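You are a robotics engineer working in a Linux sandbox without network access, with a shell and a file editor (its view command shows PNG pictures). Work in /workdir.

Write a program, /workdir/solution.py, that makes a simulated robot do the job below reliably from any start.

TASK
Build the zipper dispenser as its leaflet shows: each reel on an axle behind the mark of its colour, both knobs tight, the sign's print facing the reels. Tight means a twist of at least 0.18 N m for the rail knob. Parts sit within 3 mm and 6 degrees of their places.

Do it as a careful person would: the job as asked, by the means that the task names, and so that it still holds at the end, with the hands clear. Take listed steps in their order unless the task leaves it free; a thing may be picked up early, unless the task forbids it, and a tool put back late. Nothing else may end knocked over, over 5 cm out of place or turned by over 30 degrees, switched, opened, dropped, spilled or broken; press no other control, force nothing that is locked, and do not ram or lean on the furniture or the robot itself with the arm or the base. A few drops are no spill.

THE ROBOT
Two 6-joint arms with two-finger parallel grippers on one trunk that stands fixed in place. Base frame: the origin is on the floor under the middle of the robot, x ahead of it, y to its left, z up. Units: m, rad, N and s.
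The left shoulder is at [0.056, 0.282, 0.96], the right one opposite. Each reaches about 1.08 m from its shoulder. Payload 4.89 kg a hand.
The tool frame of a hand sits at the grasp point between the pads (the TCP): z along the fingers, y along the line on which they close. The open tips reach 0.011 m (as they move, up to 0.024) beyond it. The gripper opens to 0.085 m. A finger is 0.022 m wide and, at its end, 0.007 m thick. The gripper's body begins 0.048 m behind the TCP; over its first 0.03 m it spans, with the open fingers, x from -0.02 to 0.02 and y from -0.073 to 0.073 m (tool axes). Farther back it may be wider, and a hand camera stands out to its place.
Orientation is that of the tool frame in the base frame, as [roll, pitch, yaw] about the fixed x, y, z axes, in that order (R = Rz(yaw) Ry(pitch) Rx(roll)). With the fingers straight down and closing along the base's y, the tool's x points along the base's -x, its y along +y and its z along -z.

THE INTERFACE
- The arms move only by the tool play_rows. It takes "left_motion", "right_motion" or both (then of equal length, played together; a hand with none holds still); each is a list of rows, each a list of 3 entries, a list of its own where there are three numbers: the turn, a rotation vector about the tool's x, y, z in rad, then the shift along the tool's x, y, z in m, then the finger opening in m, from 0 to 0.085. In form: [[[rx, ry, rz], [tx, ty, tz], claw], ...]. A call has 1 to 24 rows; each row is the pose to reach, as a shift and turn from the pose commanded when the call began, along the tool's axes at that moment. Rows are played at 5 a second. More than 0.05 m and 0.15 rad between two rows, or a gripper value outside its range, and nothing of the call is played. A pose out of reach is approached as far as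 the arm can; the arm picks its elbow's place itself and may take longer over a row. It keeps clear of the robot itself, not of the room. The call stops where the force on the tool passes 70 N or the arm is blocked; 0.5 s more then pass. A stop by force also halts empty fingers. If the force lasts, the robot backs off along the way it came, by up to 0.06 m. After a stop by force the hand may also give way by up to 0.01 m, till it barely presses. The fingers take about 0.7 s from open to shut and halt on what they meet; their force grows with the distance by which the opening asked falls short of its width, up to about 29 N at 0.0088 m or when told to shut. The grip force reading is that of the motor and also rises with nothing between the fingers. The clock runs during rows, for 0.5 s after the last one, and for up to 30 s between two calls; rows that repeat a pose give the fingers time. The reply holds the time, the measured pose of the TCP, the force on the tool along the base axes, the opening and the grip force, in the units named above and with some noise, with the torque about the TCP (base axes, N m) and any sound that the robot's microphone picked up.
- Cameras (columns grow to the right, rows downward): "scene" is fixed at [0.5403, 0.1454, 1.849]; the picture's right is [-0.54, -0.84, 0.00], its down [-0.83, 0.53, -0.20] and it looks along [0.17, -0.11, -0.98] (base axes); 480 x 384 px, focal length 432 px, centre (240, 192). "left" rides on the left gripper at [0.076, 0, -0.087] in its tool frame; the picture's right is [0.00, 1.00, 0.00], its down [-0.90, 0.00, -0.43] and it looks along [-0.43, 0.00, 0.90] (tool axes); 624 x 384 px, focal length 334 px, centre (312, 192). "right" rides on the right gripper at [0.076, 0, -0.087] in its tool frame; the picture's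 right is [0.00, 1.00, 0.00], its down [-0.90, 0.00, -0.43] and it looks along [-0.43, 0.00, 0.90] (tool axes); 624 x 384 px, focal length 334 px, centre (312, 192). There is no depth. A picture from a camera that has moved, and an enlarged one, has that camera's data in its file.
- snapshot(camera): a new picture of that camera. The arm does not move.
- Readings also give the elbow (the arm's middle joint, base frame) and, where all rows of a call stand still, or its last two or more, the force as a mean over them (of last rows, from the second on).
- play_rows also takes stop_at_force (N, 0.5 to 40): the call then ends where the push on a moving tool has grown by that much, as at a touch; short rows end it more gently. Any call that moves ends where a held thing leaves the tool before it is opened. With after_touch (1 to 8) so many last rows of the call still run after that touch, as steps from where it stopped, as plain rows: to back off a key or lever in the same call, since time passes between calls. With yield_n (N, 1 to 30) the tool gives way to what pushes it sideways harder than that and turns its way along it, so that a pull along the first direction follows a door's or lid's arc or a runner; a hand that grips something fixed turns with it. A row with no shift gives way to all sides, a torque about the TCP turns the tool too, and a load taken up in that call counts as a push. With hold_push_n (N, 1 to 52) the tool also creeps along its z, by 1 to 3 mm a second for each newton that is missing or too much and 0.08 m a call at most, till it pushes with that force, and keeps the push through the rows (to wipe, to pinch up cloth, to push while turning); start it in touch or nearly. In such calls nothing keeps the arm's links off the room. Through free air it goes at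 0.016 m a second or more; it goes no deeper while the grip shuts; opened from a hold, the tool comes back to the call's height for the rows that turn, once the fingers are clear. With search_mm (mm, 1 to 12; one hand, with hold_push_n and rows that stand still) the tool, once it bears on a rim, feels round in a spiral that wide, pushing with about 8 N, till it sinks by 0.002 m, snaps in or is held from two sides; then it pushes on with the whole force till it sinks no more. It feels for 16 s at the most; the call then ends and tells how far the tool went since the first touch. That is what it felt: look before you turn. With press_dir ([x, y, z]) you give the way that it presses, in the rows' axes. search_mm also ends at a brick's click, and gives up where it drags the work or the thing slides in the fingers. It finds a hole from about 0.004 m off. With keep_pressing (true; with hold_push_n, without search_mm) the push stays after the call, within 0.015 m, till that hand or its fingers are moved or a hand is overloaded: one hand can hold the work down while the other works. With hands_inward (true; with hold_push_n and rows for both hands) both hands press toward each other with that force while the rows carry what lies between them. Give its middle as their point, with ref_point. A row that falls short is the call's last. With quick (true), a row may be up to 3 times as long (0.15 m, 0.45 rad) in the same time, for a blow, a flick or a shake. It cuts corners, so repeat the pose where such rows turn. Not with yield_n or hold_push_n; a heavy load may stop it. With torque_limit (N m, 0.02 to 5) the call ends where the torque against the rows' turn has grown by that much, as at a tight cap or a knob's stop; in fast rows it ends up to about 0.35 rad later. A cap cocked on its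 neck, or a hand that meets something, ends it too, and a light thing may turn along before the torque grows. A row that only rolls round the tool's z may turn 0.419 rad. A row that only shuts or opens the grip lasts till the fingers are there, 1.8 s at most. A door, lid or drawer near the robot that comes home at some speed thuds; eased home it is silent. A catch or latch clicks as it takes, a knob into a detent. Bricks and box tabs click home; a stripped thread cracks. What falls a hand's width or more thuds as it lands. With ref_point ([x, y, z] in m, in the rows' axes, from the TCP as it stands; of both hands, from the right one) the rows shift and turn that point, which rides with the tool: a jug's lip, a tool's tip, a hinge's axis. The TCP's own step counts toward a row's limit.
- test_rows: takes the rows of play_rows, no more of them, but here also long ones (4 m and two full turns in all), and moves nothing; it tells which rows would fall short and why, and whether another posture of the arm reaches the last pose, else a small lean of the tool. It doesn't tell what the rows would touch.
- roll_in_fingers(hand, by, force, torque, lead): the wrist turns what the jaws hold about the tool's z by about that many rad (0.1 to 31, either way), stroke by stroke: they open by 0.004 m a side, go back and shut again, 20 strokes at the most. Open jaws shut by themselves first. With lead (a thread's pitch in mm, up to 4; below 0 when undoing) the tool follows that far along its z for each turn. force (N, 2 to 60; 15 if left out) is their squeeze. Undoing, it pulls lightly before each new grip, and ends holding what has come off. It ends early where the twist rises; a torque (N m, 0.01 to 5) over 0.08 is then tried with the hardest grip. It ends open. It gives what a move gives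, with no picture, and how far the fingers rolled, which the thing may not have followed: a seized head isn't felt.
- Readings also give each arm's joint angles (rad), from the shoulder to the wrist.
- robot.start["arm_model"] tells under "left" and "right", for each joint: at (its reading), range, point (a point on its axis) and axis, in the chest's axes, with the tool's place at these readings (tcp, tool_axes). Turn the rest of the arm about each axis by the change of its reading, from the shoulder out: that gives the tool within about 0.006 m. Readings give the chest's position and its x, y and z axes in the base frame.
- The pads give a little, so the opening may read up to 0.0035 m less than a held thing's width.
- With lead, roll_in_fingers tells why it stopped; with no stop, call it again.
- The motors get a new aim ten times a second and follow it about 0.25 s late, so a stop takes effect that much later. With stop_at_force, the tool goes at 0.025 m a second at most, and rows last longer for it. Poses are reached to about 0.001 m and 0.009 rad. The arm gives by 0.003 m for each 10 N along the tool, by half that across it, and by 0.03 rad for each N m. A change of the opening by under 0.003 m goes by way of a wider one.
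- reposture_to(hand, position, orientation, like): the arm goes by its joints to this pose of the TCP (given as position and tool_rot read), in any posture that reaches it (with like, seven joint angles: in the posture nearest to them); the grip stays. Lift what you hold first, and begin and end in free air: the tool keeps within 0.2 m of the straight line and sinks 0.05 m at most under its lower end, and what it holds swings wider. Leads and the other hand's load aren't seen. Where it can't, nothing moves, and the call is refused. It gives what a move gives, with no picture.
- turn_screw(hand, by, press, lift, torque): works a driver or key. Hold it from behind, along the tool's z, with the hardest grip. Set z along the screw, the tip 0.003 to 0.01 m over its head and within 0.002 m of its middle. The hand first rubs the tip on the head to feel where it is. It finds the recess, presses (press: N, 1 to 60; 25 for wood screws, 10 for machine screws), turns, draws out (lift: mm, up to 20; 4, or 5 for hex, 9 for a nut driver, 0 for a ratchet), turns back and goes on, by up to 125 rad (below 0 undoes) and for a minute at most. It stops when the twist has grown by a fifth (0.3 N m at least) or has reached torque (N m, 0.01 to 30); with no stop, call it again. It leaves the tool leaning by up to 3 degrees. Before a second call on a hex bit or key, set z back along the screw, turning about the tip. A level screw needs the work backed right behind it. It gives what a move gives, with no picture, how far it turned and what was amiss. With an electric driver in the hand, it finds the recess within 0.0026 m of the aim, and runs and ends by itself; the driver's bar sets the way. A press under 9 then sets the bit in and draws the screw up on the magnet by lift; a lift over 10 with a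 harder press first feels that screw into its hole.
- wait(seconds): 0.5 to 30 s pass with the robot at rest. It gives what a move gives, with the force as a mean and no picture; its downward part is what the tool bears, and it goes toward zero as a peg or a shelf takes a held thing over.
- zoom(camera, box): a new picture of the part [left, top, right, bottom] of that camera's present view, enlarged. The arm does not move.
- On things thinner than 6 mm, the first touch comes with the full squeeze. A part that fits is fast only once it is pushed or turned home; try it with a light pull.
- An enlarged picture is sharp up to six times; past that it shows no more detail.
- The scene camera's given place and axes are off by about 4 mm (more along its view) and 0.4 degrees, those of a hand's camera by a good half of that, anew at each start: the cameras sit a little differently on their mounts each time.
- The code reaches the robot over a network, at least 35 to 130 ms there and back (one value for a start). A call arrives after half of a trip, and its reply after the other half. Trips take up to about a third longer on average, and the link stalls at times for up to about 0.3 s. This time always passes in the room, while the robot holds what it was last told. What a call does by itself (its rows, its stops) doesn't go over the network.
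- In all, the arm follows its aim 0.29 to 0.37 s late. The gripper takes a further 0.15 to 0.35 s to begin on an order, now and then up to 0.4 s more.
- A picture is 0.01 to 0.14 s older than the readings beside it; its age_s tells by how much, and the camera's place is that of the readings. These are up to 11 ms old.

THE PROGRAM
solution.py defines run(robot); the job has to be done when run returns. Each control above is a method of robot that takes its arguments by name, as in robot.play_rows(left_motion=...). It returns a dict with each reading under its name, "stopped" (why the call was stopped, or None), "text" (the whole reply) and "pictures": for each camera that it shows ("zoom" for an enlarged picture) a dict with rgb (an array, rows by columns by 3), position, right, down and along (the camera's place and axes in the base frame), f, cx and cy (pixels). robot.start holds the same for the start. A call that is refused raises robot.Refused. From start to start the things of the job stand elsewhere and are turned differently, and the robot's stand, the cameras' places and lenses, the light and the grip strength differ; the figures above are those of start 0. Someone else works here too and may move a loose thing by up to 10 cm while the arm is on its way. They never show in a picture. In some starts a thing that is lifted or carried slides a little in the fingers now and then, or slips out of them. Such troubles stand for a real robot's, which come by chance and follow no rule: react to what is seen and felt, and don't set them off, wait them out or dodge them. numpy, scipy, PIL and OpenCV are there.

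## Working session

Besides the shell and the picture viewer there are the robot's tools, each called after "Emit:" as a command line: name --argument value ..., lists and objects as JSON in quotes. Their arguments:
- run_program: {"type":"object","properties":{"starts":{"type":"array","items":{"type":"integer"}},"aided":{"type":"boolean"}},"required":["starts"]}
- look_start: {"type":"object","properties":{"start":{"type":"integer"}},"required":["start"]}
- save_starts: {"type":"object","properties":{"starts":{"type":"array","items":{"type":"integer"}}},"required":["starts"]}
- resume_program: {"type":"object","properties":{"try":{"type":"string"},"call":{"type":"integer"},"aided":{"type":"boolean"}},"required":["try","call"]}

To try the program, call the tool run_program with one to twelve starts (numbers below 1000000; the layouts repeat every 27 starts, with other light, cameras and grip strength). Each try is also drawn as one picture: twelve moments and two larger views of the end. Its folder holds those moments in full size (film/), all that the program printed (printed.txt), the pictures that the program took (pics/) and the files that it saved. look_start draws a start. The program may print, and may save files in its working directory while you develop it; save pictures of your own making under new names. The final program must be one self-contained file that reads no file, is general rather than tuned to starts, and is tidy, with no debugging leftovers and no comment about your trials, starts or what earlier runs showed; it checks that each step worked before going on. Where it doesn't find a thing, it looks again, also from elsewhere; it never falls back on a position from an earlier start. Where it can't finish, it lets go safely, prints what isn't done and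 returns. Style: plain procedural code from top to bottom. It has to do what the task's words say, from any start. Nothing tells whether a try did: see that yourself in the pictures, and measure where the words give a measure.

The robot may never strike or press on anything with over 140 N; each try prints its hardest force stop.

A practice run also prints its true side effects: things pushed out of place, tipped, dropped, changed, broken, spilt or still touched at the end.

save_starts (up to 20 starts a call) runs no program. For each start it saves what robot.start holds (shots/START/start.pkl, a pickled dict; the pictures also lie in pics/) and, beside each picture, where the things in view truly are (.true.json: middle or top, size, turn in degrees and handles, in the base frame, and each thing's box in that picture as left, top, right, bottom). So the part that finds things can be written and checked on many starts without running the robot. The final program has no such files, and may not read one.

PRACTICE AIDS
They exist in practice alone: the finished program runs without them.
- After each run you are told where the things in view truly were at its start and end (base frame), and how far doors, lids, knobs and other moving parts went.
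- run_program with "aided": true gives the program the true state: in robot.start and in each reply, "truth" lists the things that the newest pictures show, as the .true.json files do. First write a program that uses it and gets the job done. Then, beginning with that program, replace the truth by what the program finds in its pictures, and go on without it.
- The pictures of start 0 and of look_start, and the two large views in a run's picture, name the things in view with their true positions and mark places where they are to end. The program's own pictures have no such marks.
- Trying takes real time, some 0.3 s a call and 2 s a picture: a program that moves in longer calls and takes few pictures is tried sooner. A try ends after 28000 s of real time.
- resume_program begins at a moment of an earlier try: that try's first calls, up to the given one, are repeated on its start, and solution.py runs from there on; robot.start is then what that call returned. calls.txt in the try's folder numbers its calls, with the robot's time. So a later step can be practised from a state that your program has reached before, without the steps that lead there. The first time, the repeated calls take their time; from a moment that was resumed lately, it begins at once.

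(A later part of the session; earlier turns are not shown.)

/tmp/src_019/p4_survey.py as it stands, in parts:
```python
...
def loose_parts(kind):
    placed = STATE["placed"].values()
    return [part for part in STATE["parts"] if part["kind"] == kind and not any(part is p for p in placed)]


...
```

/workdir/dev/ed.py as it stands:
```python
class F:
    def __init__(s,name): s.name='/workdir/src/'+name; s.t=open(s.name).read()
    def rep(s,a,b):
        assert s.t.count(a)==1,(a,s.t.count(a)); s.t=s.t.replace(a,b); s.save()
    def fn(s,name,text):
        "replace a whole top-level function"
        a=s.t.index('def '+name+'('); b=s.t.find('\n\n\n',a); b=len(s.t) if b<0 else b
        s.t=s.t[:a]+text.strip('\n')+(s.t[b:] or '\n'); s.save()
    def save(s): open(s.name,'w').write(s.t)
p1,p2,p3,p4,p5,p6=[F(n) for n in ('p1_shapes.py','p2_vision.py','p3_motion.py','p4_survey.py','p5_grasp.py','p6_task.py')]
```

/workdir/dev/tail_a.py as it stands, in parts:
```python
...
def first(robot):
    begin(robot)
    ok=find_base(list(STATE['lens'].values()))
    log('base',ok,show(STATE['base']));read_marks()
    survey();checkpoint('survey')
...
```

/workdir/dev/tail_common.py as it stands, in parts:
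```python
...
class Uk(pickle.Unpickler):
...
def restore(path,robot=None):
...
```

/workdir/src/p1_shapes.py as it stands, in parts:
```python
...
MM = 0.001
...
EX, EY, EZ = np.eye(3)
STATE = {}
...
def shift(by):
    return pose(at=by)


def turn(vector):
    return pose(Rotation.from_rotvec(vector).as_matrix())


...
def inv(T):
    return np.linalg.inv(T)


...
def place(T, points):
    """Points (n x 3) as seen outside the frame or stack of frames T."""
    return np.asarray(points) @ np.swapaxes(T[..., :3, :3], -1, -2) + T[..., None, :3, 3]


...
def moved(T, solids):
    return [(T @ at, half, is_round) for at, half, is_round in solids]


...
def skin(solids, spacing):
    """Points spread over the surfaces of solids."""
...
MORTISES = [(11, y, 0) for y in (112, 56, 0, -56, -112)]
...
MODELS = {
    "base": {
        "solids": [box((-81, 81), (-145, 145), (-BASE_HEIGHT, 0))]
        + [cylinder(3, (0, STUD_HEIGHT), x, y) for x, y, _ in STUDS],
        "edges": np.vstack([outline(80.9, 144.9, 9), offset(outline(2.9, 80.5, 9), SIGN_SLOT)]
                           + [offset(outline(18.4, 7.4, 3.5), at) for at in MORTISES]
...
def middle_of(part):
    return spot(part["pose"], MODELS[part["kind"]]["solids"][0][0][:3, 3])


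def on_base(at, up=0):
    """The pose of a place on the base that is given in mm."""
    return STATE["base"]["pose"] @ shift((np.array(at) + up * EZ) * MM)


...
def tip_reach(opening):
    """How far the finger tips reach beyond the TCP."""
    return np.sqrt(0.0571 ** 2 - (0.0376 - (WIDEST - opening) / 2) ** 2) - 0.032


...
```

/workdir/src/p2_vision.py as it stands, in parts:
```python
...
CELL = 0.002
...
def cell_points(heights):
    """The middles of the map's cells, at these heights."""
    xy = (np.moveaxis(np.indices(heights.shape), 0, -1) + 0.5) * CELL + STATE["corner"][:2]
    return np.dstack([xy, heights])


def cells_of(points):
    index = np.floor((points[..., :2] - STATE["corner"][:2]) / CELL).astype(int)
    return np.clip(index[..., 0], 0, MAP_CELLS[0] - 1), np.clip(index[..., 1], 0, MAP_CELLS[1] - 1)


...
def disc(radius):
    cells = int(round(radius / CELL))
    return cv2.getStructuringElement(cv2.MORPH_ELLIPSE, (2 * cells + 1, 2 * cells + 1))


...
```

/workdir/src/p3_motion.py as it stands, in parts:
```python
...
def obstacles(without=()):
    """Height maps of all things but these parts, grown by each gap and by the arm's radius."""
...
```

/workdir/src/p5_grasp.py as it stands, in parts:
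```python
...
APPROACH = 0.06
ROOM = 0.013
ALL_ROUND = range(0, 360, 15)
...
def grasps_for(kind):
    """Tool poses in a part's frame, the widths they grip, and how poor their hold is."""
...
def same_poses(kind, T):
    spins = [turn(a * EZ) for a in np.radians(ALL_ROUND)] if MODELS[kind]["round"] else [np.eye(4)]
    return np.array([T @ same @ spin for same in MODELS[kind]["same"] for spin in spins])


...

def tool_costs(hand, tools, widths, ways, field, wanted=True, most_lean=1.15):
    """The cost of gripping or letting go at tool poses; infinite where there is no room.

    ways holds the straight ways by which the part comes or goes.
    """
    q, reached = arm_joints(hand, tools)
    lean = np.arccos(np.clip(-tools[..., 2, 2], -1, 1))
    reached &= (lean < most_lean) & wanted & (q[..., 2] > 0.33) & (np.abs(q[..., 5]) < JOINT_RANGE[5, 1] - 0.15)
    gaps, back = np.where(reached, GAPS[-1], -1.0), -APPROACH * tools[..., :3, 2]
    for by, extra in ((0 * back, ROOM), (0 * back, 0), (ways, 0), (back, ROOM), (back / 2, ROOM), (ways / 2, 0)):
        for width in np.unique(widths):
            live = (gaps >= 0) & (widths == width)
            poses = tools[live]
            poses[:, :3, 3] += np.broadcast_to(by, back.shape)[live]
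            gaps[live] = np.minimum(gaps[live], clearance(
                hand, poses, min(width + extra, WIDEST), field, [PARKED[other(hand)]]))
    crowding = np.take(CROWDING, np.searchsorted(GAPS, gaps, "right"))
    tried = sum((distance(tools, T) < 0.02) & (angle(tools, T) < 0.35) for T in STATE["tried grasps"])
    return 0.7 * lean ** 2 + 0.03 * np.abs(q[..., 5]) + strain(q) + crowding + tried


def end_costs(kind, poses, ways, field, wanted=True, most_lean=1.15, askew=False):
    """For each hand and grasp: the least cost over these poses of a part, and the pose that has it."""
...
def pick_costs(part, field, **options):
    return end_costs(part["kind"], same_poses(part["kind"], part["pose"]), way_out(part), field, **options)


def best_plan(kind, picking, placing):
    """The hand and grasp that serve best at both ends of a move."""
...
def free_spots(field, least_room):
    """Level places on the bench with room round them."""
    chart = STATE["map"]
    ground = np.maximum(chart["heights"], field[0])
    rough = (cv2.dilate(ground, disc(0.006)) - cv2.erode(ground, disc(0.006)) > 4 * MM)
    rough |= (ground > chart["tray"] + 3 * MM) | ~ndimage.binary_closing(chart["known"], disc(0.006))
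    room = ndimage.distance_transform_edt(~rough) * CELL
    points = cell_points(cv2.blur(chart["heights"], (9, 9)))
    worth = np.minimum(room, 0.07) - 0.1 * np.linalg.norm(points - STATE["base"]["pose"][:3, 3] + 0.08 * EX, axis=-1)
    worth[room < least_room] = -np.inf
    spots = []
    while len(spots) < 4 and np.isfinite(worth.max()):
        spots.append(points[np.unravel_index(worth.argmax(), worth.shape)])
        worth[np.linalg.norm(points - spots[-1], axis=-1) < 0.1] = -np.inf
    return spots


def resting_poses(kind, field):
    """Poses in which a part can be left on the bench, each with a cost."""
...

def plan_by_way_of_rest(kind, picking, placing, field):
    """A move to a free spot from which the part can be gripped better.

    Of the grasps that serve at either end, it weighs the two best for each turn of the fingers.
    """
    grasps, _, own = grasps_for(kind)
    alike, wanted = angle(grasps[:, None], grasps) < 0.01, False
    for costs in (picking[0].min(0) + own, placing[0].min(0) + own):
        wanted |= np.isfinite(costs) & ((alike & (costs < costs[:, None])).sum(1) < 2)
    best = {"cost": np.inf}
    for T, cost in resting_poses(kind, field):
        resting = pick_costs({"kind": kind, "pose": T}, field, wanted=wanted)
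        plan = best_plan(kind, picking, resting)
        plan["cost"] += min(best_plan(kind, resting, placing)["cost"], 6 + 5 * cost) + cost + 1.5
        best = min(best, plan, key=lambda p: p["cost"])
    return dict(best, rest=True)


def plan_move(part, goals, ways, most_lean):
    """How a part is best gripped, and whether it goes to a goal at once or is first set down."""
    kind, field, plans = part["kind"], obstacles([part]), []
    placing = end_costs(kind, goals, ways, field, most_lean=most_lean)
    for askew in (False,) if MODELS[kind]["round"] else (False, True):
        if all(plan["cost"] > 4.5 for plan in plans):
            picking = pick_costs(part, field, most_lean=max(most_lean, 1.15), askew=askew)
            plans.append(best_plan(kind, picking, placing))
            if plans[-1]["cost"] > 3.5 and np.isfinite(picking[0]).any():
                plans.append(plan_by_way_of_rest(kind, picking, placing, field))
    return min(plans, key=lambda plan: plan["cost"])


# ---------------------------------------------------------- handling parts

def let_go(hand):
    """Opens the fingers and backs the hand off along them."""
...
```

View /tmp/a.png

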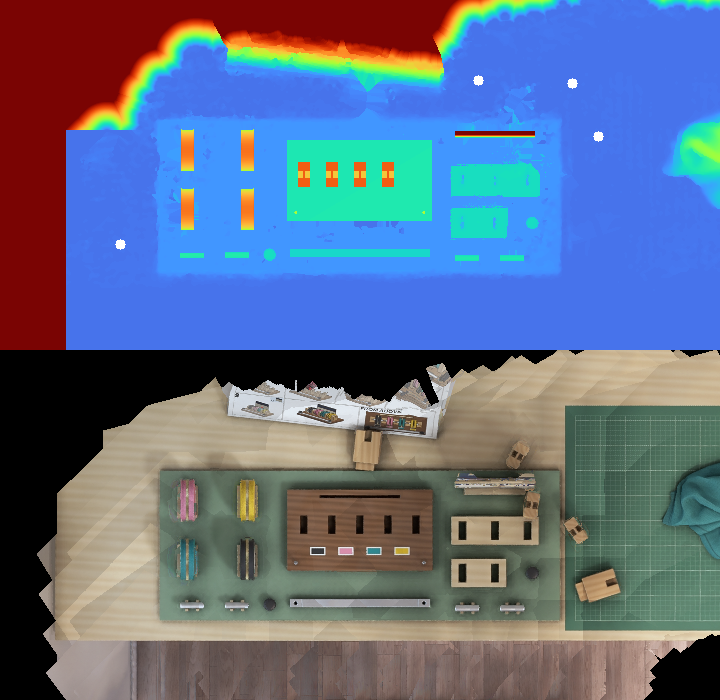

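```bash
cd /workdir && sed -n 176,368p src/p1_shapes.py | grep -v "^$"
```

```text
def outline(half_x, half_y, spacing):
    """A rectangle drawn on a face that looks up."""
    return np.vstack([edge((half_x, 0, 0), (half_x, half_y - 1, 0), EZ, EZ, 0, spacing),
                      edge((0, half_y, 0), (half_x - 1, half_y, 0), EZ, EZ, 0, spacing)])
def circle(radius, z, facing, count, rounding=None):
    """A circle drawn on an end face or, with a rounding, that face's rim."""
    rows = []
    for a in np.arange(count) * 2 * np.pi / count:
        out, face = np.array([np.cos(a), np.sin(a), 0]), facing * EZ
        side, r = (face, 0) if rounding is None else (out, rounding)
        point = radius * out + z * EZ - r * (side + face)
        rows.append(np.r_[point * MM, np.cross(EZ, out), side, face, r * MM])
    return np.array(rows)
def flanks(radius, z, count):
    """The two lines that bound a cylinder, wherever it is seen from."""
    return np.array([np.r_[0, 0, h * MM, side * EZ, np.zeros(6), radius * MM]
                     for h in np.linspace(*z, count) for side in (1, -1)])
def block(x, y, z, rounding, spacing):
    """The twelve edges of a box that is centred in x and y."""
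    rows = [edge((x, y, z[0] + 1), (x, y, z[1] - 1), EX, EY, rounding, spacing)]
    for h, face in zip(z, (-EZ, EZ)):
        rows.append(edge((0, y, h), (x - 1, y, h), EY, face, rounding, spacing))
        rows.append(edge((x, 0, h), (x, y - 1, h), EX, face, rounding, spacing))
    return np.vstack(rows)
# Places on the base (mm): x toward the sign, y to the left, z = 0 on its top.
MORTISES = [(11, y, 0) for y in (112, 56, 0, -56, -112)]
MARKS = [(-42, y, 0) for y in (84, 28, -28, -84)]
STUDS = [(-65, 128, 0), (-65, -128, 0)]
RAIL_MIDDLE, SIGN_SLOT = (-65, 0, 0), (67, 0, 0)
BASE_HEIGHT, STUD_HEIGHT, RAIL_HEIGHT, AXLE_HEIGHT, SLOT_DEPTH = 22, 24, 14, 50, 14
AXLE_LENGTH, KNOB_TORQUE = 49 * MM, 0.28
HALF_TURNS = [np.eye(4), turn(np.pi * EZ)]
END_FOR_END = [np.eye(4), turn(np.pi * EX)]
MODELS = {
    "base": {
        "solids": [box((-81, 81), (-145, 145), (-BASE_HEIGHT, 0))]
        + [cylinder(3, (0, STUD_HEIGHT), x, y) for x, y, _ in STUDS],
        "edges": np.vstack([outline(80.9, 144.9, 9), offset(outline(2.9, 80.5, 9), SIGN_SLOT)]
                           + [offset(outline(18.4, 7.4, 3.5), at) for at in MORTISES]
                           + [offset(outline(8.1, 15.1, 3.5), at) for at in MARKS]
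                           + [offset(outline(5.65, 12.65, 5), at) for at in MARKS]),
        "same": [np.eye(4)], "round": False},
    "upright": {
        "solids": [box((-25, 25), (-12, 12), (0, 44)), box((-18, 18), (-7, 7), (-16, 2)),
                   box((6.5, 25), (-12, 12), (42, 66)), box((-25, -6.5), (-12, 12), (42, 66)),
                   box((-8, 8), (-1.5, 1.5), (42, 66))],
        "edges": np.vstack([edge(*line, 0.8) for line in (
            ((25, 12, 1), (25, 12, 65), EX, EY), ((7.5, 12, 66), (24, 12, 66), EY, EZ),
            ((25, 0, 66), (25, 11, 66), EX, EZ), ((0, 12, 0), (24, 12, 0), EY, -EZ),
            ((25, 0, 0), (25, 11, 0), EX, -EZ), ((6.5, 12, 45), (6.5, 12, 65), -EX, EY),
            ((0, 12, 44), (5.5, 12, 44), EY, EZ), ((6.5, 2.5, 66), (6.5, 11, 66), -EX, EZ),
            ((0, 1.5, 66), (5.5, 1.5, 66), EY, EZ), ((18, 7, -15), (18, 7, -1), EX, EY),
            ((0, 7, -16), (17, 7, -16), EY, -EZ), ((18, 0, -16), (18, 6, -16), EX, -EZ))]),
        "same": HALF_TURNS, "round": False},
    "rail": {
        "solids": [box((-8, 8), (-118, 118), (6, 14)), box((-8, 8), (116, 140), (0, 14)),
                   box((-8, 8), (-140, -116), (0, 14))],
        "edges": np.vstack([edge((8, 0, 14), (8, 115, 14), EX, EZ, 0.5, 4),
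                            edge((8, 0, 6), (8, 115, 6), EX, -EZ, 0.5, 6)]
                           + [offset(part, (0, y, 0)) for y in (128, -128) for part in (
                               block(8, 12, (0, 14), 0.5, 3.5),
                               circle(4, 14, 1, 16), circle(4, 0, -1, 16))]),
        "same": HALF_TURNS, "round": False},
    "knob": {
        "solids": [cylinder(9.5, (0, 20)), cylinder(12.2, (0, 17))],
        "edges": np.vstack([circle(12.7, 20, 1, 48, 3.5), circle(12, 0, -1, 48, 0.1),
                            circle(3.3, 0, -1, 24), flanks(12.7, (4, 16), 8)]),
        "same": [np.eye(4)], "round": True},
    "axle": {
        "solids": [cylinder(5.6, (-24, 24))],
        "edges": np.vstack([circle(6, 24.5, 1, 20, 2), circle(6, -24.5, -1, 20, 2),
                            flanks(6, (-21, 21), 20)]),
        "same": END_FOR_END, "round": True},
    "reel": {
        "solids": [cylinder(40.4, (-13, 13)), cylinder(42, (11.5, 13)), cylinder(42, (-13, -11.5))],
        "edges": np.vstack([ring for side in (1, -1) for ring in (
            circle(42, 13 * side, side, 72, 0.3), circle(42, 11.5 * side, -side, 48, 0.1),
            circle(40.9, 2.55 * side, side, 72, 0.05), circle(24, 13 * side, side, 48),
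            circle(12, 13 * side, side, 24))]),
        "same": END_FOR_END, "round": True, "face": EZ},
    "sign": {
        "solids": [box((-2.5, 2.5), (-80, 80), (0, 150))],
        "edges": np.array([row for row in block(2.5, 80, (0, 150), 0.2, 4)
                           if row[2] > 1 * MM or abs(row[1]) > 62 * MM]),
        "same": [np.eye(4)], "round": False, "face": EX},
}
def model_of(part):
    return part.get("model", MODELS[part["kind"]])
def solids_of(part):
    return moved(part["pose"], model_of(part)["solids"])
def middle_of(part):
    return spot(part["pose"], MODELS[part["kind"]]["solids"][0][0][:3, 3])
def on_base(at, up=0):
    """The pose of a place on the base that is given in mm."""
    return STATE["base"]["pose"] @ shift((np.array(at) + up * EZ) * MM)
# ------------------------------------------------------------ hand and arm
CAMERA = pose(np.c_[EY, [-0.9033, 0, -0.4291], [-0.4291, 0, 0.9033]], (0.076, 0, -0.087))
UPPER_ARM, FOREARM, SIDE_STEP, WRIST, HAND = 0.425, 0.392, 0.134, 0.1, 0.242
SHOULDER = np.array([0.06, -0.42, 0.96])
JOINT_RANGE = np.array([[-1.5, 1.5], [-1.5, 1.8], [0.2, 2.7],
                        [-1.0, 4.6], [0.35, 2.5], [-2.97, 2.97]])
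MIRROR = {"right": np.eye(4), "left": np.diag([1.0, -1, 1, 1])}
WIDEST = 0.085
def tip_reach(opening):
    """How far the finger tips reach beyond the TCP."""
    return np.sqrt(0.0571 ** 2 - (0.0376 - (WIDEST - opening) / 2) ** 2) - 0.032
def finger_solids(opening):
    w, t = opening / 2 / MM, tip_reach(opening) / MM
    corner = [np.interp(w, (0, 13, 25, 43), v) for v in ((55, 59, 63, 63), (-62, -68, -74, -85))]
    solids = []
    for s in (1, -1):
        inner, outer = (s * (w + 7.5), t - 44), (s * (w + 26), t - 50)
        middle = (s * (0.6 * (w + 7.5) + 5.2), 0.6 * (t - 44) - 31)
        solids += [box((-11, 11), (s * w, s * (w + 7)), (t - 38, t)),
                   box((-8, 8), (s * (w + 6), s * (w + 13)), (t - 40, t - 6)),
                   link(inner, outer, 14, 6.5), link(outer, (s * corner[0], corner[1]), 14, 6.5),
                   link(inner, middle, 14, 6), link(middle, (s * 13, -77), 19.5, 6)]
    return solids
def hand_solids(opening):
    housing = (CAMERA @ shift((0, 0, -0.013)), np.full(3, 0.014), False)
    return finger_solids(opening) + [
        box((-15, 15), (-26, 26), (-70, -47)), box((-15, 15), (-43, 43), (-102, -64)),
        cylinder(39, (-200, -99)), box((-56, -30), (-17, 17), (-120, -80)),
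        box((36, 72), (-8, 8), (-126, -100)), housing]
def arm_joints(hand, T):
    """Joint angles (elbow up) for tool poses, and whether the arm has them."""
    T = MIRROR[hand] @ T @ MIRROR[hand]
    x, z = T[..., :3, 0], T[..., :3, 2]
    p = T[..., :3, 3] - HAND * z - SHOULDER
    swing = np.arctan2(p[..., 1], p[..., 0]) - np.arcsin(
        np.clip(SIDE_STEP / np.hypot(p[..., 0], p[..., 1]), -1, 1))
    out = np.stack([np.cos(swing), np.sin(swing), 0 * swing], -1)
    across = np.cross(EZ, out)
    axis = unit(np.cross(z, across))
    wrist = p - WRIST * axis
    r, h = (wrist * out).sum(-1), wrist[..., 2]
    elbow = np.arccos(np.clip(
        (r * r + h * h - UPPER_ARM ** 2 - FOREARM ** 2) / (2 * UPPER_ARM * FOREARM), -1, 1))
    lean = np.arctan2(r, h) - np.arctan2(FOREARM * np.sin(elbow), UPPER_ARM + FOREARM * np.cos(elbow))
    q = np.stack([swing, lean, elbow,
                  lean + elbow + np.arctan2(axis[..., 2], (axis * out).sum(-1)),
                  np.arccos(np.clip((z * across).sum(-1), -1, 1)),
                  np.arctan2((np.cross(x, axis) * z).sum(-1), -(axis * x).sum(-1))], -1)
    return q, np.all((q > JOINT_RANGE[:, 0]) & (q < JOINT_RANGE[:, 1]), -1)
def arm_shape(hand, q):
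    """Tool poses for joint angles, and points along the arm's middle line."""
    swing, lean, elbow, bend, tilt, roll = (q[..., i, None] for i in range(6))
    out = np.cos(swing) * EX + np.sin(swing) * EY
    across = np.cross(EZ, out)
    at_elbow = SHOULDER + UPPER_ARM * (np.sin(lean) * out + np.cos(lean) * EZ)
    at_wrist = at_elbow + FOREARM * (np.sin(lean + elbow) * out + np.cos(lean + elbow) * EZ)
    axis = np.cos(bend - lean - elbow) * out + np.sin(bend - lean - elbow) * EZ
    z = np.sin(tilt) * np.cross(across, axis) + np.cos(tilt) * across
    x = -np.cos(roll) * axis - np.sin(roll) * np.cross(z, axis)
    knee = at_wrist + SIDE_STEP * across
    root = knee + WRIST * axis
    T = np.zeros(q.shape[:-1] + (4, 4))
    T[..., :3, :], T[..., 3, 3] = np.stack([x, np.cross(z, x), z, root + HAND * z], -1), 1
    points = [at_elbow + t * (at_wrist - at_elbow) for t in (0, 0.25, 0.5, 0.75, 1)]
    points += [at_elbow + SIDE_STEP * across, (at_wrist + knee) / 2, knee - 0.02 * axis,
               (knee + root) / 2, root - 0.02 * z, root + 0.04 * z]
    return MIRROR[hand] @ T @ MIRROR[hand], np.stack(points, -2) @ MIRROR[hand][:3, :3]
```

```bash
cd /workdir && cat > /tmp/t2.py <<'EOF'
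exec(open('/workdir/dev/vt.py').read())
restore('/workdir/runs/020_start10/ck_405_clear_hands.pkl')
is_in_reach=lambda *a:True
np.set_printoptions(precision=3)
part=min(loose_parts('upright'),key=lambda p:np.linalg.norm(middle_of(p)[:2]-(0.67,0.547)))
field=obstacles([part])
goals=same_poses('upright',on_base(MORTISES[4]));way=0.022*EZ
placing=end_costs('upright',goals,way,field);picking=pick_costs(part,field)
g,w,own=grasps_for('upright')
ang=np.degrees(np.arctan2(np.abs(g[:,1,2])+np.abs(g[:,0,2]),-g[:,2,2])).round()
print('goal',goals[0][:3,3])
for a in range(0,181,10):
    m=(ang==a)&(w>0.04)
    if m.any(): print(a,m.sum(),'pick',(picking[0][:,m]+own[m]).min(1),'place',(placing[0][:,m]+own[m]).min(1), 'own',own[m].min())
for T,cost in resting_poses('upright',field)[:12]:
    r=pick_costs({'kind':'upright','pose':T},field)
    print(T[:3,3],cost,best_plan('upright',picking,r)['cost'],best_plan('upright',r,placing)['cost'],[(r[0][:,(ang==a)&(w>0.04)]).min(1) for a in (0,30,40,50,60)])
EOF
python3 /tmp/t2.py
```

```text
goal [ 0.814 -0.039  0.77 ]
0 20 pick [inf inf] place [0.392 0.111] own 0.07362688850811723
10 40 pick [inf inf] place [0.166 0.168] own 0.10770557821929706
20 40 pick [inf inf] place [0.251 0.254] own 0.12803257548281144
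30 40 pick [inf inf] place [0.406 0.409] own 0.14528125065707734
40 48 pick [inf inf] place [0.9   0.582] own 0.16870963735711966
50 56 pick [inf inf] place [1.572 1.017] own 0.1710271917123788
60 64 pick [inf inf] place [  inf 1.534] own 0.16374019231101544
70 64 pick [inf inf] place [inf inf] own 0.18095831301759005
80 64 pick [inf inf] place [inf inf] own 0.18847327628409483
90 64 pick [inf inf] place [inf inf] own 0.19581293175137596
100 64 pick [0.642   inf] place [inf inf] own 0.1884732762841
110 64 pick [0.717   inf] place [inf inf] own 0.18189929488801843
120 64 pick [0.978   inf] place [inf inf] own 0.17487906775336873
130 52 pick [1.074   inf] place [inf inf] own 0.15881964924743566
140 32 pick [1.728   inf] place [inf inf] own 0.16562159310731944
150 20 pick [2.701   inf] place [inf inf] own 0.1436277789228262
160 20 pick [inf inf] place [inf inf] own 0.13020811238771784
170 20 pick [inf inf] place [inf inf] own 0.10656408135386317
180 12 pick [inf inf] place [inf inf] own 0.006000000000005022
[0.674 0.552 0.757] 0.0 inf 0.37407944563984247 [array([inf, inf]), array([0.231,   inf]), array([0.382,   inf]), array([0.741,   inf]), array([inf, inf])]
[0.674 0.552 0.757] 0.0 inf 0.39081487072639143 [array([inf, inf]), array([0.229,   inf]), array([0.375,   inf]), array([0.678,   inf]), array([inf, inf])]
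[0.674 0.552 0.757] 0.0 inf 0.7127055313554287 [array([inf, inf]), array([0.214,   inf]), array([0.36,  inf]), array([0.549,   inf]), array([0.78,  inf])]
[0.674 0.552 0.757] 0.0 inf 0.7300954814473465 [array([inf, inf]), array([inf, inf]), array([inf, inf]), array([inf, inf]), array([inf, inf])]
[0.674 0.552 0.757] 0.0 inf 0.6008573674586365 [array([inf, inf]), array([0.195,   inf]), array([0.344,   inf]), array([0.536,   inf]), array([0.77,  inf])]
[0.674 0.552 0.757] 0.0 inf 0.35673837330569114 [array([inf, inf]), array([0.213,   inf]), array([0.361,   inf]), array([0.552,   inf]), array([0.822,   inf])]
[0.674 0.552 0.757] 0.0 inf 0.37407944563984247 [array([inf, inf]), array([0.231,   inf]), array([0.382,   inf]), array([0.741,   inf]), array([inf, inf])]
[0.674 0.552 0.757] 0.0 inf 0.3908148707263911 [array([inf, inf]), array([0.229,   inf]), array([0.375,   inf]), array([0.678,   inf]), array([inf, inf])]
[0.674 0.552 0.757] 0.0 inf 0.7127055313554289 [array([inf, inf]), array([0.214,   inf]), array([0.36,  inf]), array([0.549,   inf]), array([0.78,  inf])]
[0.674 0.552 0.757] 0.0 inf 0.7300954814473465 [array([inf, inf]), array([inf, inf]), array([inf, inf]), array([inf, inf]), array([inf, inf])]
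[0.674 0.552 0.757] 0.0 inf 0.6008573674586365 [array([inf, inf]), array([0.195,   inf]), array([0.344,   inf]), array([0.536,   inf]), array([0.77,  inf])]
[0.674 0.552 0.757] 0.0 inf 0.3567383733056911 [array([inf, inf]), array([0.213,   inf]), array([0.361,   inf]), array([0.552,   inf]), array([0.822,   inf])]
```

```bash
cd /workdir && cat > /tmp/e.py <<'EOF'
exec(open('/workdir/dev/ed.py').read())
p5.fn('plan_by_way_of_rest','''
def likely_grasps(kind, rest, ends):
    """Of the grasps that keep off the ground at a resting pose, the two best for each turn of the fingers and each end."""
    grasps, widths, own = grasps_for(kind)
    tips = [np.c_[np.full(len(widths), x), side * (widths / 2 + ROOM), tip_reach(widths)]
            for x in (0.011, -0.011) for side in (1, -1)]
    lowest = place(rest @ grasps, np.stack(tips, 1))[..., 2].min(1)
    clear = lowest > skin(moved(rest, MODELS[kind]["solids"]), 1.0)[:, 2].min() + 2 * MM
    alike, likely = grasps[:, :3, :3].reshape(-1, 9) @ grasps[:, :3, :3].reshape(-1, 9).T > 2.9999, False
    for end in ends:
        costs = np.where(clear, end + own, np.inf)
        likely |= np.isfinite(costs) & ((alike & (costs < costs[:, None])).sum(1) < 2)
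    return likely


def plan_by_way_of_rest(kind, picking, placing, field):
    """The first move of the cheapest chain that takes a part to its goal by way of one or two free spots."""
    rests, likely, onward = [], {}, placing[0]
    for T, cost in resting_poses(kind, field):
        if cost not in likely:
            likely[cost] = likely_grasps(kind, T, (picking[0].min(0), placing[0].min(0), 0))
        rests.append((*pick_costs({"kind": kind, "pose": T}, field, wanted=likely[cost]), cost + 1.5))
    for _ in range(2):
        ends = [(costs + (costs + onward + grasps_for(kind)[2]).min() + cost, poses) for costs, poses, cost in rests]
        onward = np.min([onward] + [costs for costs, _ in ends], 0)
    plans = [dict(best_plan(kind, picking, end), rest=True) for end in ends]
    return min(plans, key=lambda plan: plan["cost"], default={"cost": np.inf})
''')
p5.rep("while len(spots) < 4 and","while len(spots) < 6 and")
EOF
python3 /tmp/e.py; cat > /tmp/t3.py <<'EOF'
exec(open('/workdir/dev/vt.py').read())
is_in_reach=lambda *a:True
np.set_printoptions(precision=3)
def desc(T): return f"{T[:3,3]} z {T[:3,2].round(2)} y {T[:3,1].round(2)}"
for ck,m in (('020_start10/ck_405_clear_hands',4),):
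  Uk.memo_.clear();restore(f'/workdir/runs/{ck}.pkl')
  part=min(loose_parts('upright'),key=lambda p:np.linalg.norm(middle_of(p)[:2]-(0.67,0.547)))
  goals=same_poses('upright',on_base(MORTISES[m]));way=0.022*EZ
  for k in range(3):
    t=time.time();plan=plan_move(part,goals,way,1.15)
    print(round(time.time()-t),plan['cost'],plan['hand'],plan.get('rest'),desc(plan['from']),'->',desc(plan['to']),'tool z',(plan['from']@inv(plan['grip']))[:3,2],(plan['to']@inv(plan['grip']))[:3,2])
    if not plan.get('rest'): break
    part['pose']=plan['to']
EOF
python3 /tmp/t3.py
```

```text
29 inf left None [0.659 0.528 0.751] z [0.5  0.86 0.  ] y [-0. -0.  1.] -> [ 0.814 -0.039  0.77 ] z [0. 0. 1.] y [ 0.  1. -0.] tool z [-0.503 -0.864 -0.004] [-0. -0. -1.]
```

```bash
cd /workdir && cat > /tmp/t3b.py <<'EOF'
exec(open('/workdir/dev/vt.py').read())
is_in_reach=lambda *a:True
np.set_printoptions(precision=2)
restore('/workdir/runs/020_start10/ck_405_clear_hands.pkl')
part=min(loose_parts('upright'),key=lambda p:np.linalg.norm(middle_of(p)[:2]-(0.67,0.547)))
field=obstacles([part])
goals=same_poses('upright',on_base(MORTISES[4]));way=0.022*EZ
placing=end_costs('upright',goals,way,field);picking=pick_costs(part,field)
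g,w,own=grasps_for('upright')
ang=np.degrees(np.arctan2(np.abs(g[:,1,2])+np.abs(g[:,0,2]),-g[:,2,2])).round()
R=resting_poses('upright',field)
print(len(R))
for T,cost in [r for r in R if r[1]==0.3][:12]:
    r=pick_costs({'kind':'upright','pose':T},field)
    l=likely_grasps('upright',T,(picking[0].min(0), placing[0].min(0), 0))
    print(T[:3,3],T[:3,2],best_plan('upright',picking,r)['cost'],best_plan('upright',r,placing)['cost'],l.sum(),np.array([(r[0][0,(ang==a)&(w>0.04)]).min() for a in range(30,160,10)]),np.array([(r[0][0,(ang==a)&(w>0.04)&l]).min(initial=99) for a in range(30,160,10)]))
EOF
python3 /tmp/t3b.py
```

```text
216
[0.67 0.58 0.75] [ 0. -1.  0.] inf 2.4046049518274444 162 [ inf 1.05 0.68 0.33 0.15 0.09  inf  inf  inf  inf  inf  inf  inf] [99.    1.05  0.69  0.53  0.42  0.78 99.   99.   99.   99.   99.   99.   99.  ]
[0.66 0.58 0.75] [ 0.5  -0.87  0.  ] inf inf 162 [ inf  inf 1.08 0.33 0.16 0.17  inf  inf  inf  inf  inf  inf  inf] [99.   99.   99.    1.93  1.42 99.   99.   99.   99.   99.   99.   99.   99.  ]
[0.65 0.57 0.75] [ 0.87 -0.5   0.  ] inf 4.284579204679188 162 [ inf 0.85 0.66 0.31  inf  inf  inf  inf  inf  inf  inf  inf  inf] [99.    0.85  0.66  0.51 99.   99.   99.   99.   99.   99.   99.   99.   99.  ]
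[0.64 0.55 0.75] [ 1. -0.  0.] inf inf 162 [inf inf inf inf inf inf inf inf inf inf inf inf inf] [99. 99. 99. 99. 99. 99. 99. 99. 99. 99. 99. 99. 99.]
[0.65 0.54 0.75] [0.87 0.5  0.  ] 1.273037561313632 inf 162 [ inf  inf  inf  inf  inf  inf  inf  inf 0.12 0.29 0.64 0.84  inf] [99.   99.   99.   99.   99.   99.   99.   99.   99.    0.3   0.64  0.84 99.  ]
[0.66 0.53 0.75] [0.5  0.87 0.  ] 0.7673407031760024 inf 162 [ inf  inf  inf  inf  inf  inf  inf 0.13 0.13 0.31 0.66 0.85 1.59] [99.   99.   99.   99.   99.   99.   99.    0.13  0.13  0.31  0.66  0.85  1.59]
[0.67 0.52 0.75] [0. 1. 0.] 0.7506604730311952 inf 162 [ inf  inf  inf  inf  inf  inf  inf 0.09 0.15 0.33 0.68 1.05  inf] [99.   99.   99.   99.   99.   99.   99.    0.09  0.15  0.33  0.68  1.05 99.  ]
[0.69 0.53 0.75] [-0.5   0.87  0.  ] 1.153063531070328 inf 162 [ inf  inf  inf  inf  inf  inf  inf  inf 0.16 0.33 0.68  inf  inf] [99.   99.   99.   99.   99.   99.   99.   99.    1.15  1.33  0.68 99.   99.  ]
[0.7  0.54 0.75] [-0.87  0.5   0.  ] 1.363966626374172 inf 162 [ inf  inf  inf  inf  inf  inf  inf  inf  inf 0.31 0.66 0.85  inf] [99.   99.   99.   99.   99.   99.   99.   99.   99.    0.31  0.66  0.85 99.  ]
[0.7  0.55 0.75] [-1.  0.  0.] inf inf 162 [inf inf inf inf inf inf inf inf inf inf inf inf inf] [99. 99. 99. 99. 99. 99. 99. 99. 99. 99. 99. 99. 99.]
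[0.7  0.57 0.75] [-0.87 -0.5   0.  ] inf 2.1097037421632425 162 [ inf 0.84 0.64 0.3  0.12  inf  inf  inf  inf  inf  inf  inf  inf] [99.    0.84  0.64  0.9   0.39 99.   99.   99.   99.   99.   99.   99.   99.  ]
[0.69 0.58 0.75] [-0.5  -0.87  0.  ] inf 1.9561737059998987 162 [1.6  0.85 0.66 0.31 0.14 0.12  inf  inf  inf  inf  inf  inf  inf] [ 1.6   0.91  0.66  0.91  0.41  0.8  99.   99.   99.   99.   99.   99.   99.  ]
```

```bash
cd /workdir && cat > /tmp/e.py <<'EOF'
exec(open('/workdir/dev/ed.py').read())
p5.fn('free_spots','''
def free_spots(field):
    """Level places on the bench, the tray or the front of the base, the roomy and near ones first."""
    chart = STATE["map"]
    ground, points = np.maximum(chart["heights"], field[0]), cell_points(cv2.blur(chart["heights"], (9, 9)))
    aside = place(inv(on_base((-47, 0, 0))), points)[..., :2]
    rough = (cv2.dilate(ground, disc(0.006)) - cv2.erode(ground, disc(0.006)) > 4 * MM)
    rough |= (ground > chart["tray"] + 3 * MM) & np.any(np.abs(aside) > (0.034, 0.145), -1)
    room = ndimage.distance_transform_edt(~rough & ndimage.binary_closing(chart["known"], disc(0.006))) * CELL
    worth = np.where(room > 0.022, np.minimum(room, 0.05) - 0.1 * np.linalg.norm(aside, axis=-1), -np.inf)
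    spots = []
    while len(spots) < 6 and np.isfinite(worth.max()):
        spots.append(points[np.unravel_index(worth.argmax(), worth.shape)])
        worth[np.linalg.norm(points - spots[-1], axis=-1) < 0.1] = -np.inf
    return spots
''')
p5.fn('resting_poses','''
def resting_poses(kind, field):
    """Poses in which a part can be left on a free spot, each with a cost."""
    standing, flat, on_side = np.eye(4), turn(np.pi / 2 * EX), turn(np.pi / 2 * EY)
    rests = {"upright": (standing, flat, on_side), "axle": (flat,), "knob": (standing, flat)}.get(kind, ())
    outside, found = skin(MODELS[kind]["solids"], 0.004), []
    for at, (rank, rest) in itertools.product(free_spots(field), enumerate(rests)):
        points = place(rest, outside)
        rest = shift(-np.r_[points[:, :2].mean(0), points[:, 2].min()]) @ rest
        for yaw in np.radians(range(0, 360 if rank else 180, 30)):
            T = shift(at) @ turn(yaw * EZ) @ rest
            if field[2][cells_of(place(T, outside))].max() < at[2] + 8 * MM:
                found.append((T, 0.3 * rank))
    return found
''')
EOF
python3 /tmp/e.py; cat >> /tmp/t3.py <<'EOF'
print(np.array(free_spots(obstacles([part]))),len(resting_poses('upright',obstacles([part]))))
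EOF
python3 /tmp/t3.py
```

```text
20 inf left None [0.659 0.528 0.751] z [0.5  0.86 0.  ] y [-0. -0.  1.] -> [ 0.814 -0.039  0.77 ] z [0. 0. 1.] y [ 0.  1. -0.] tool z [-0.503 -0.864 -0.004] [-0. -0. -1.]
[[ 0.754  0.074  0.771]
 [ 0.992 -0.154  0.74 ]
 [ 0.762 -0.026  0.771]
 [ 0.97   0.206  0.74 ]
 [ 0.758  0.174  0.771]
 [ 0.8    0.358  0.748]] 114
```

```bash
cd /workdir && cat > /tmp/t3b.py <<'EOF'
exec(open('/workdir/dev/vt.py').read())
is_in_reach=lambda *a:True
np.set_printoptions(precision=2)
restore('/workdir/runs/020_start10/ck_405_clear_hands.pkl')
part=min(loose_parts('upright'),key=lambda p:np.linalg.norm(middle_of(p)[:2]-(0.67,0.547)))
field=obstacles([part])
goals=same_poses('upright',on_base(MORTISES[4]));way=0.022*EZ
placing=end_costs('upright',goals,way,field);picking=pick_costs(part,field)
g,w,own=grasps_for('upright')
ang=np.degrees(np.arctan2(np.abs(g[:,1,2])+np.abs(g[:,0,2]),-g[:,2,2])).round()
R=resting_poses('upright',field)
print(len(R))
for T,cost in [r for r in R if r[1]==0.3]:
    r=pick_costs({'kind':'upright','pose':T},field)
    l=likely_grasps('upright',T,(picking[0].min(0), placing[0].min(0), 0))
    print(T[:3,3],T[:3,2],best_plan('upright',picking,r)['cost'].round(2),best_plan('upright',r,placing)['cost'].round(2),np.array([(r[0][:,(ang==a)&(w>0.04)]).min() for a in range(30,160,10)]))
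EOF
python3 /tmp/t3b.py
```

```text
114
[0.75 0.1  0.78] [ 0. -1.  0.] inf inf [inf inf inf inf inf inf inf inf inf inf inf inf inf]
[0.75 0.04 0.78] [0. 1. 0.] inf inf [ inf  inf  inf  inf  inf  inf 1.54  inf  inf  inf  inf  inf  inf]
[ 0.99 -0.13  0.75] [ 0. -1.  0.] inf inf [inf inf inf inf inf inf inf inf inf inf inf inf inf]
[ 0.98 -0.13  0.75] [ 0.5  -0.87  0.  ] inf inf [inf inf inf inf inf inf inf inf inf inf inf inf inf]
[ 0.97 -0.14  0.75] [ 0.87 -0.5   0.  ] inf inf [ inf  inf  inf  inf  inf  inf  inf  inf 2.94  inf  inf  inf  inf]
[ 0.96 -0.15  0.75] [ 1. -0.  0.] inf inf [inf inf inf inf inf inf inf inf inf inf inf inf inf]
[ 0.97 -0.17  0.75] [0.87 0.5  0.  ] inf inf [ inf  inf  inf  inf  inf  inf  inf 2.92 1.63  inf  inf  inf  inf]
[ 0.98 -0.18  0.75] [0.5  0.87 0.  ] inf inf [inf inf inf inf inf inf inf inf inf inf inf inf inf]
[ 0.99 -0.18  0.75] [0. 1. 0.] inf inf [inf inf inf inf inf inf inf inf inf inf inf inf inf]
[ 1.01 -0.18  0.75] [-0.5   0.87  0.  ] inf inf [inf inf inf inf inf inf inf inf inf inf inf inf inf]
[ 1.02 -0.17  0.75] [-0.87  0.5   0.  ] inf inf [inf inf inf inf inf inf inf inf inf inf inf inf inf]
[ 1.02 -0.15  0.75] [-1.  0.  0.] inf inf [inf inf inf inf inf inf inf inf inf inf inf inf inf]
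[ 1.02 -0.14  0.75] [-0.87 -0.5   0.  ] inf inf [inf inf inf inf inf inf inf inf inf inf inf inf inf]
[ 1.01 -0.13  0.75] [-0.5  -0.87  0.  ] inf inf [inf inf inf inf inf inf inf inf inf inf inf inf inf]
[ 0.75 -0.    0.78] [ 0.5  -0.87  0.  ] inf 2.8 [ inf  inf  inf 0.93 1.62 1.56 1.52 1.54  inf  inf  inf  inf  inf]
[ 0.74 -0.01  0.78] [ 0.87 -0.5   0.  ] inf inf [ inf  inf  inf  inf  inf  inf  inf  inf  inf  inf  inf  inf 2.27]
[ 0.78 -0.05  0.78] [-0.5   0.87  0.  ] 2.49 2.36 [1.58 1.25 1.86 1.71  inf  inf  inf 1.56 1.62 1.73  inf  inf  inf]
[ 0.79 -0.04  0.78] [-0.87  0.5   0.  ] inf 1.97 [1.07 0.84 0.44 0.3  0.39 0.33 0.3  1.52  inf  inf  inf  inf  inf]
[0.97 0.23 0.75] [ 0. -1.  0.] 2.75 inf [ inf  inf  inf  inf  inf  inf  inf  inf  inf 1.7  1.79 2.51  inf]
[0.96 0.23 0.75] [ 0.5  -0.87  0.  ] 1.21 inf [ inf  inf  inf  inf  inf  inf  inf 0.77 0.39 0.56 0.71  inf  inf]
[0.96 0.18 0.75] [0.5  0.87 0.  ] 2.27 inf [ inf  inf  inf  inf  inf  inf  inf  inf 1.49 1.37 1.31 2.07  inf]
[0.97 0.18 0.75] [0. 1. 0.] inf 4.62 [ inf 2.51 2.12 1.64  inf  inf  inf  inf  inf  inf  inf  inf  inf]
[0.98 0.18 0.75] [-0.5   0.87  0.  ] inf 4.74 [ inf  inf 1.87 0.56 0.42 0.69  inf  inf  inf  inf  inf  inf  inf]
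[0.77 0.37 0.76] [ 0.87 -0.5   0.  ] inf inf [inf inf inf inf inf inf inf inf inf inf inf inf inf]
[0.77 0.36 0.76] [ 1. -0.  0.] 2.31 inf [ inf  inf  inf  inf 0.79  inf 0.3   inf 1.59 1.69  inf  inf  inf]
[0.77 0.34 0.76] [0.87 0.5  0.  ] inf inf [inf inf inf inf inf inf inf inf inf inf inf inf inf]
[0.81 0.33 0.76] [-0.5   0.87  0.  ] inf inf [inf inf inf inf inf inf inf inf inf inf inf inf inf]
[0.83 0.34 0.76] [-0.87  0.5   0.  ] inf inf [inf inf inf inf inf inf inf inf inf inf inf inf inf]
[0.83 0.36 0.76] [-1.  0.  0.] 2.59 inf [ inf  inf  inf  inf  inf 0.72  inf 0.72 1.59  inf  inf  inf  inf]
[0.83 0.37 0.76] [-0.87 -0.5   0.  ] inf inf [inf inf inf inf inf inf inf inf inf inf inf inf inf]
[0.81 0.38 0.76] [-0.5  -0.87  0.  ] inf inf [inf inf inf inf inf inf inf inf inf inf inf inf inf]
```

```bash
cd /workdir && cat > /tmp/e.py <<'EOF'
exec(open('/workdir/dev/ed.py').read())
p5.rep('''def likely_grasps(kind, rest, ends):
    """Of the grasps that keep off the ground at a resting pose, the two best for each turn of the fingers and each end."""''','''def likely_grasps(kind, rest, ends, count):
    """Of the grasps that keep off the ground at a resting pose, the count best for each end and turn of the fingers."""''')
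p5.rep("sum(1) < 2)\n    return likely","sum(1) < count)\n    return likely")
p5.rep("def plan_by_way_of_rest(kind, picking, placing, field):","def plan_by_way_of_rest(kind, picking, placing, field, breadth):")
p5.rep("placing[0].min(0), 0))","placing[0].min(0), 0), breadth)")
p5.fn('plan_move','''
def plan_move(part, goals, ways, most_lean):
    """How a part is best gripped, and whether it goes to a goal at once or is first set down.

    The search widens while its best plan is poor.
    """
    kind, field, plans = part["kind"], obstacles([part]), []
    placing = end_costs(kind, goals, ways, field, most_lean=most_lean)
    for poor, askew, breadth in ((0, False, 2), (4.5, True, 2), (9, True, 16)):
        if all(plan["cost"] > poor for plan in plans):
            picking = pick_costs(part, field, most_lean=max(most_lean, 1.15), askew=askew and not MODELS[kind]["round"])
            plans.append(best_plan(kind, picking, placing))
            if plans[-1]["cost"] > 3.5 and np.isfinite(picking[0]).any():
                plans.append(plan_by_way_of_rest(kind, picking, placing, field, breadth))
    return min(plans, key=lambda plan: plan["cost"])
''')
p5.rep("np.minimum(room, 0.05) - 0.1 * np.linalg.norm(aside, axis=-1)","np.minimum(room, 0.06) - 0.09 * np.linalg.norm(aside, axis=-1)")
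p5.rep("while len(spots) < 6 and","while len(spots) < 9 and")
p5.rep("worth[np.linalg.norm(points - spots[-1], axis=-1) < 0.1] = -np.inf","worth[np.linalg.norm(points - spots[-1], axis=-1) < 0.13] = -np.inf")
EOF
python3 /tmp/e.py; python3 /tmp/t3.py
```

```text
43 10.268865812474804 left True [0.659 0.528 0.751] z [0.5  0.86 0.  ] y [ 0.  0. -1.] -> [0.771 0.358 0.76 ] z [ 1. -0.  0.] y [ 0. -0. -1.] tool z [ 0.174  0.299 -0.938] [ 0.342 -0.    -0.94 ]
18 7.053484421300834 left True [0.771 0.358 0.76 ] z [ 1. -0.  0.] y [ 0. -0. -1.] -> [0.751 0.569 0.753] z [-0.5  -0.87  0.  ] y [-0. -0. -1.] tool z [-0.342 -0.    -0.94 ] [ 0.171  0.296 -0.94 ]
9 3.234183046049008 left True [0.751 0.569 0.753] z [-0.5  -0.87  0.  ] y [-0. -0. -1.] -> [0.754 0.074 0.787] z [0. 0. 1.] y [ 1. -0. -0.] tool z [ 0.25   0.433 -0.866] [ 0.866 -0.    -0.5  ]
[[ 0.754  0.074  0.771]
 [ 1.002 -0.164  0.74 ]
 [ 1.062 -0.28   0.74 ]
 [ 0.736  0.544  0.741]
 [ 0.97   0.206  0.74 ]
 [ 0.884 -0.394  0.741]
 [ 0.8    0.358  0.748]
 [ 0.99   0.388  0.74 ]
 [ 1.014 -0.402  0.74 ]] 238
```

```bash
cd /workdir && grep -n "1\.15" src/p*.py | cut -c1-170; sed -i 's/most_lean=1\.15/most_lean=MOST_LEAN/; s/max(most_lean, 1\.15)/max(most_lean, MOST_LEAN)/; s/^ROOM = 0.013$/ROOM = 0.013\nMOST_LEAN = 1.27/' src/p5_grasp.py; sed -i 's/goals,way,1.15/goals,way,MOST_LEAN/' /tmp/t3.py; python3 /tmp/t3.py
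```

```text
src/p3_motion.py:367:    eyes = middle + max(0.24, 1.15 * np.ptp(points, axis=0).max()) * ways
src/p4_survey.py:43:            eyes = middle + np.outer((1, 1.15), spot(MIRROR[hand], eye))
src/p5_grasp.py:62:def tool_costs(hand, tools, widths, ways, field, wanted=True, most_lean=1.15):
src/p5_grasp.py:83:def end_costs(kind, poses, ways, field, wanted=True, most_lean=1.15, askew=False):
src/p5_grasp.py:184:            picking = pick_costs(part, field, most_lean=max(most_lean, 1.15), askew=askew and not MODELS[kind]["round"])
src/p5_grasp.py:460:def fetch(parts, anchor, goals, ways, most_lean=1.15):
42 10.268865812474804 left True [0.659 0.528 0.751] z [0.5  0.86 0.  ] y [ 0.  0. -1.] -> [0.771 0.358 0.76 ] z [ 1. -0.  0.] y [ 0. -0. -1.] tool z [ 0.174  0.299 -0.938] [ 0.342 -0.    -0.94 ]
19 7.053484421300834 left True [0.771 0.358 0.76 ] z [ 1. -0.  0.] y [ 0. -0. -1.] -> [0.751 0.569 0.753] z [-0.5  -0.87  0.  ] y [-0. -0. -1.] tool z [-0.342 -0.    -0.94 ] [ 0.171  0.296 -0.94 ]
9 3.234183046049008 left True [0.751 0.569 0.753] z [-0.5  -0.87  0.  ] y [-0. -0. -1.] -> [0.754 0.074 0.787] z [0. 0. 1.] y [ 1. -0. -0.] tool z [ 0.25   0.433 -0.866] [ 0.866 -0.    -0.5  ]
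[[ 0.754  0.074  0.771]
 [ 1.002 -0.164  0.74 ]
 [ 1.062 -0.28   0.74 ]
 [ 0.736  0.544  0.741]
 [ 0.97   0.206  0.74 ]
 [ 0.884 -0.394  0.741]
 [ 0.8    0.358  0.748]
 [ 0.99   0.388  0.74 ]
 [ 1.014 -0.402  0.74 ]] 238
```

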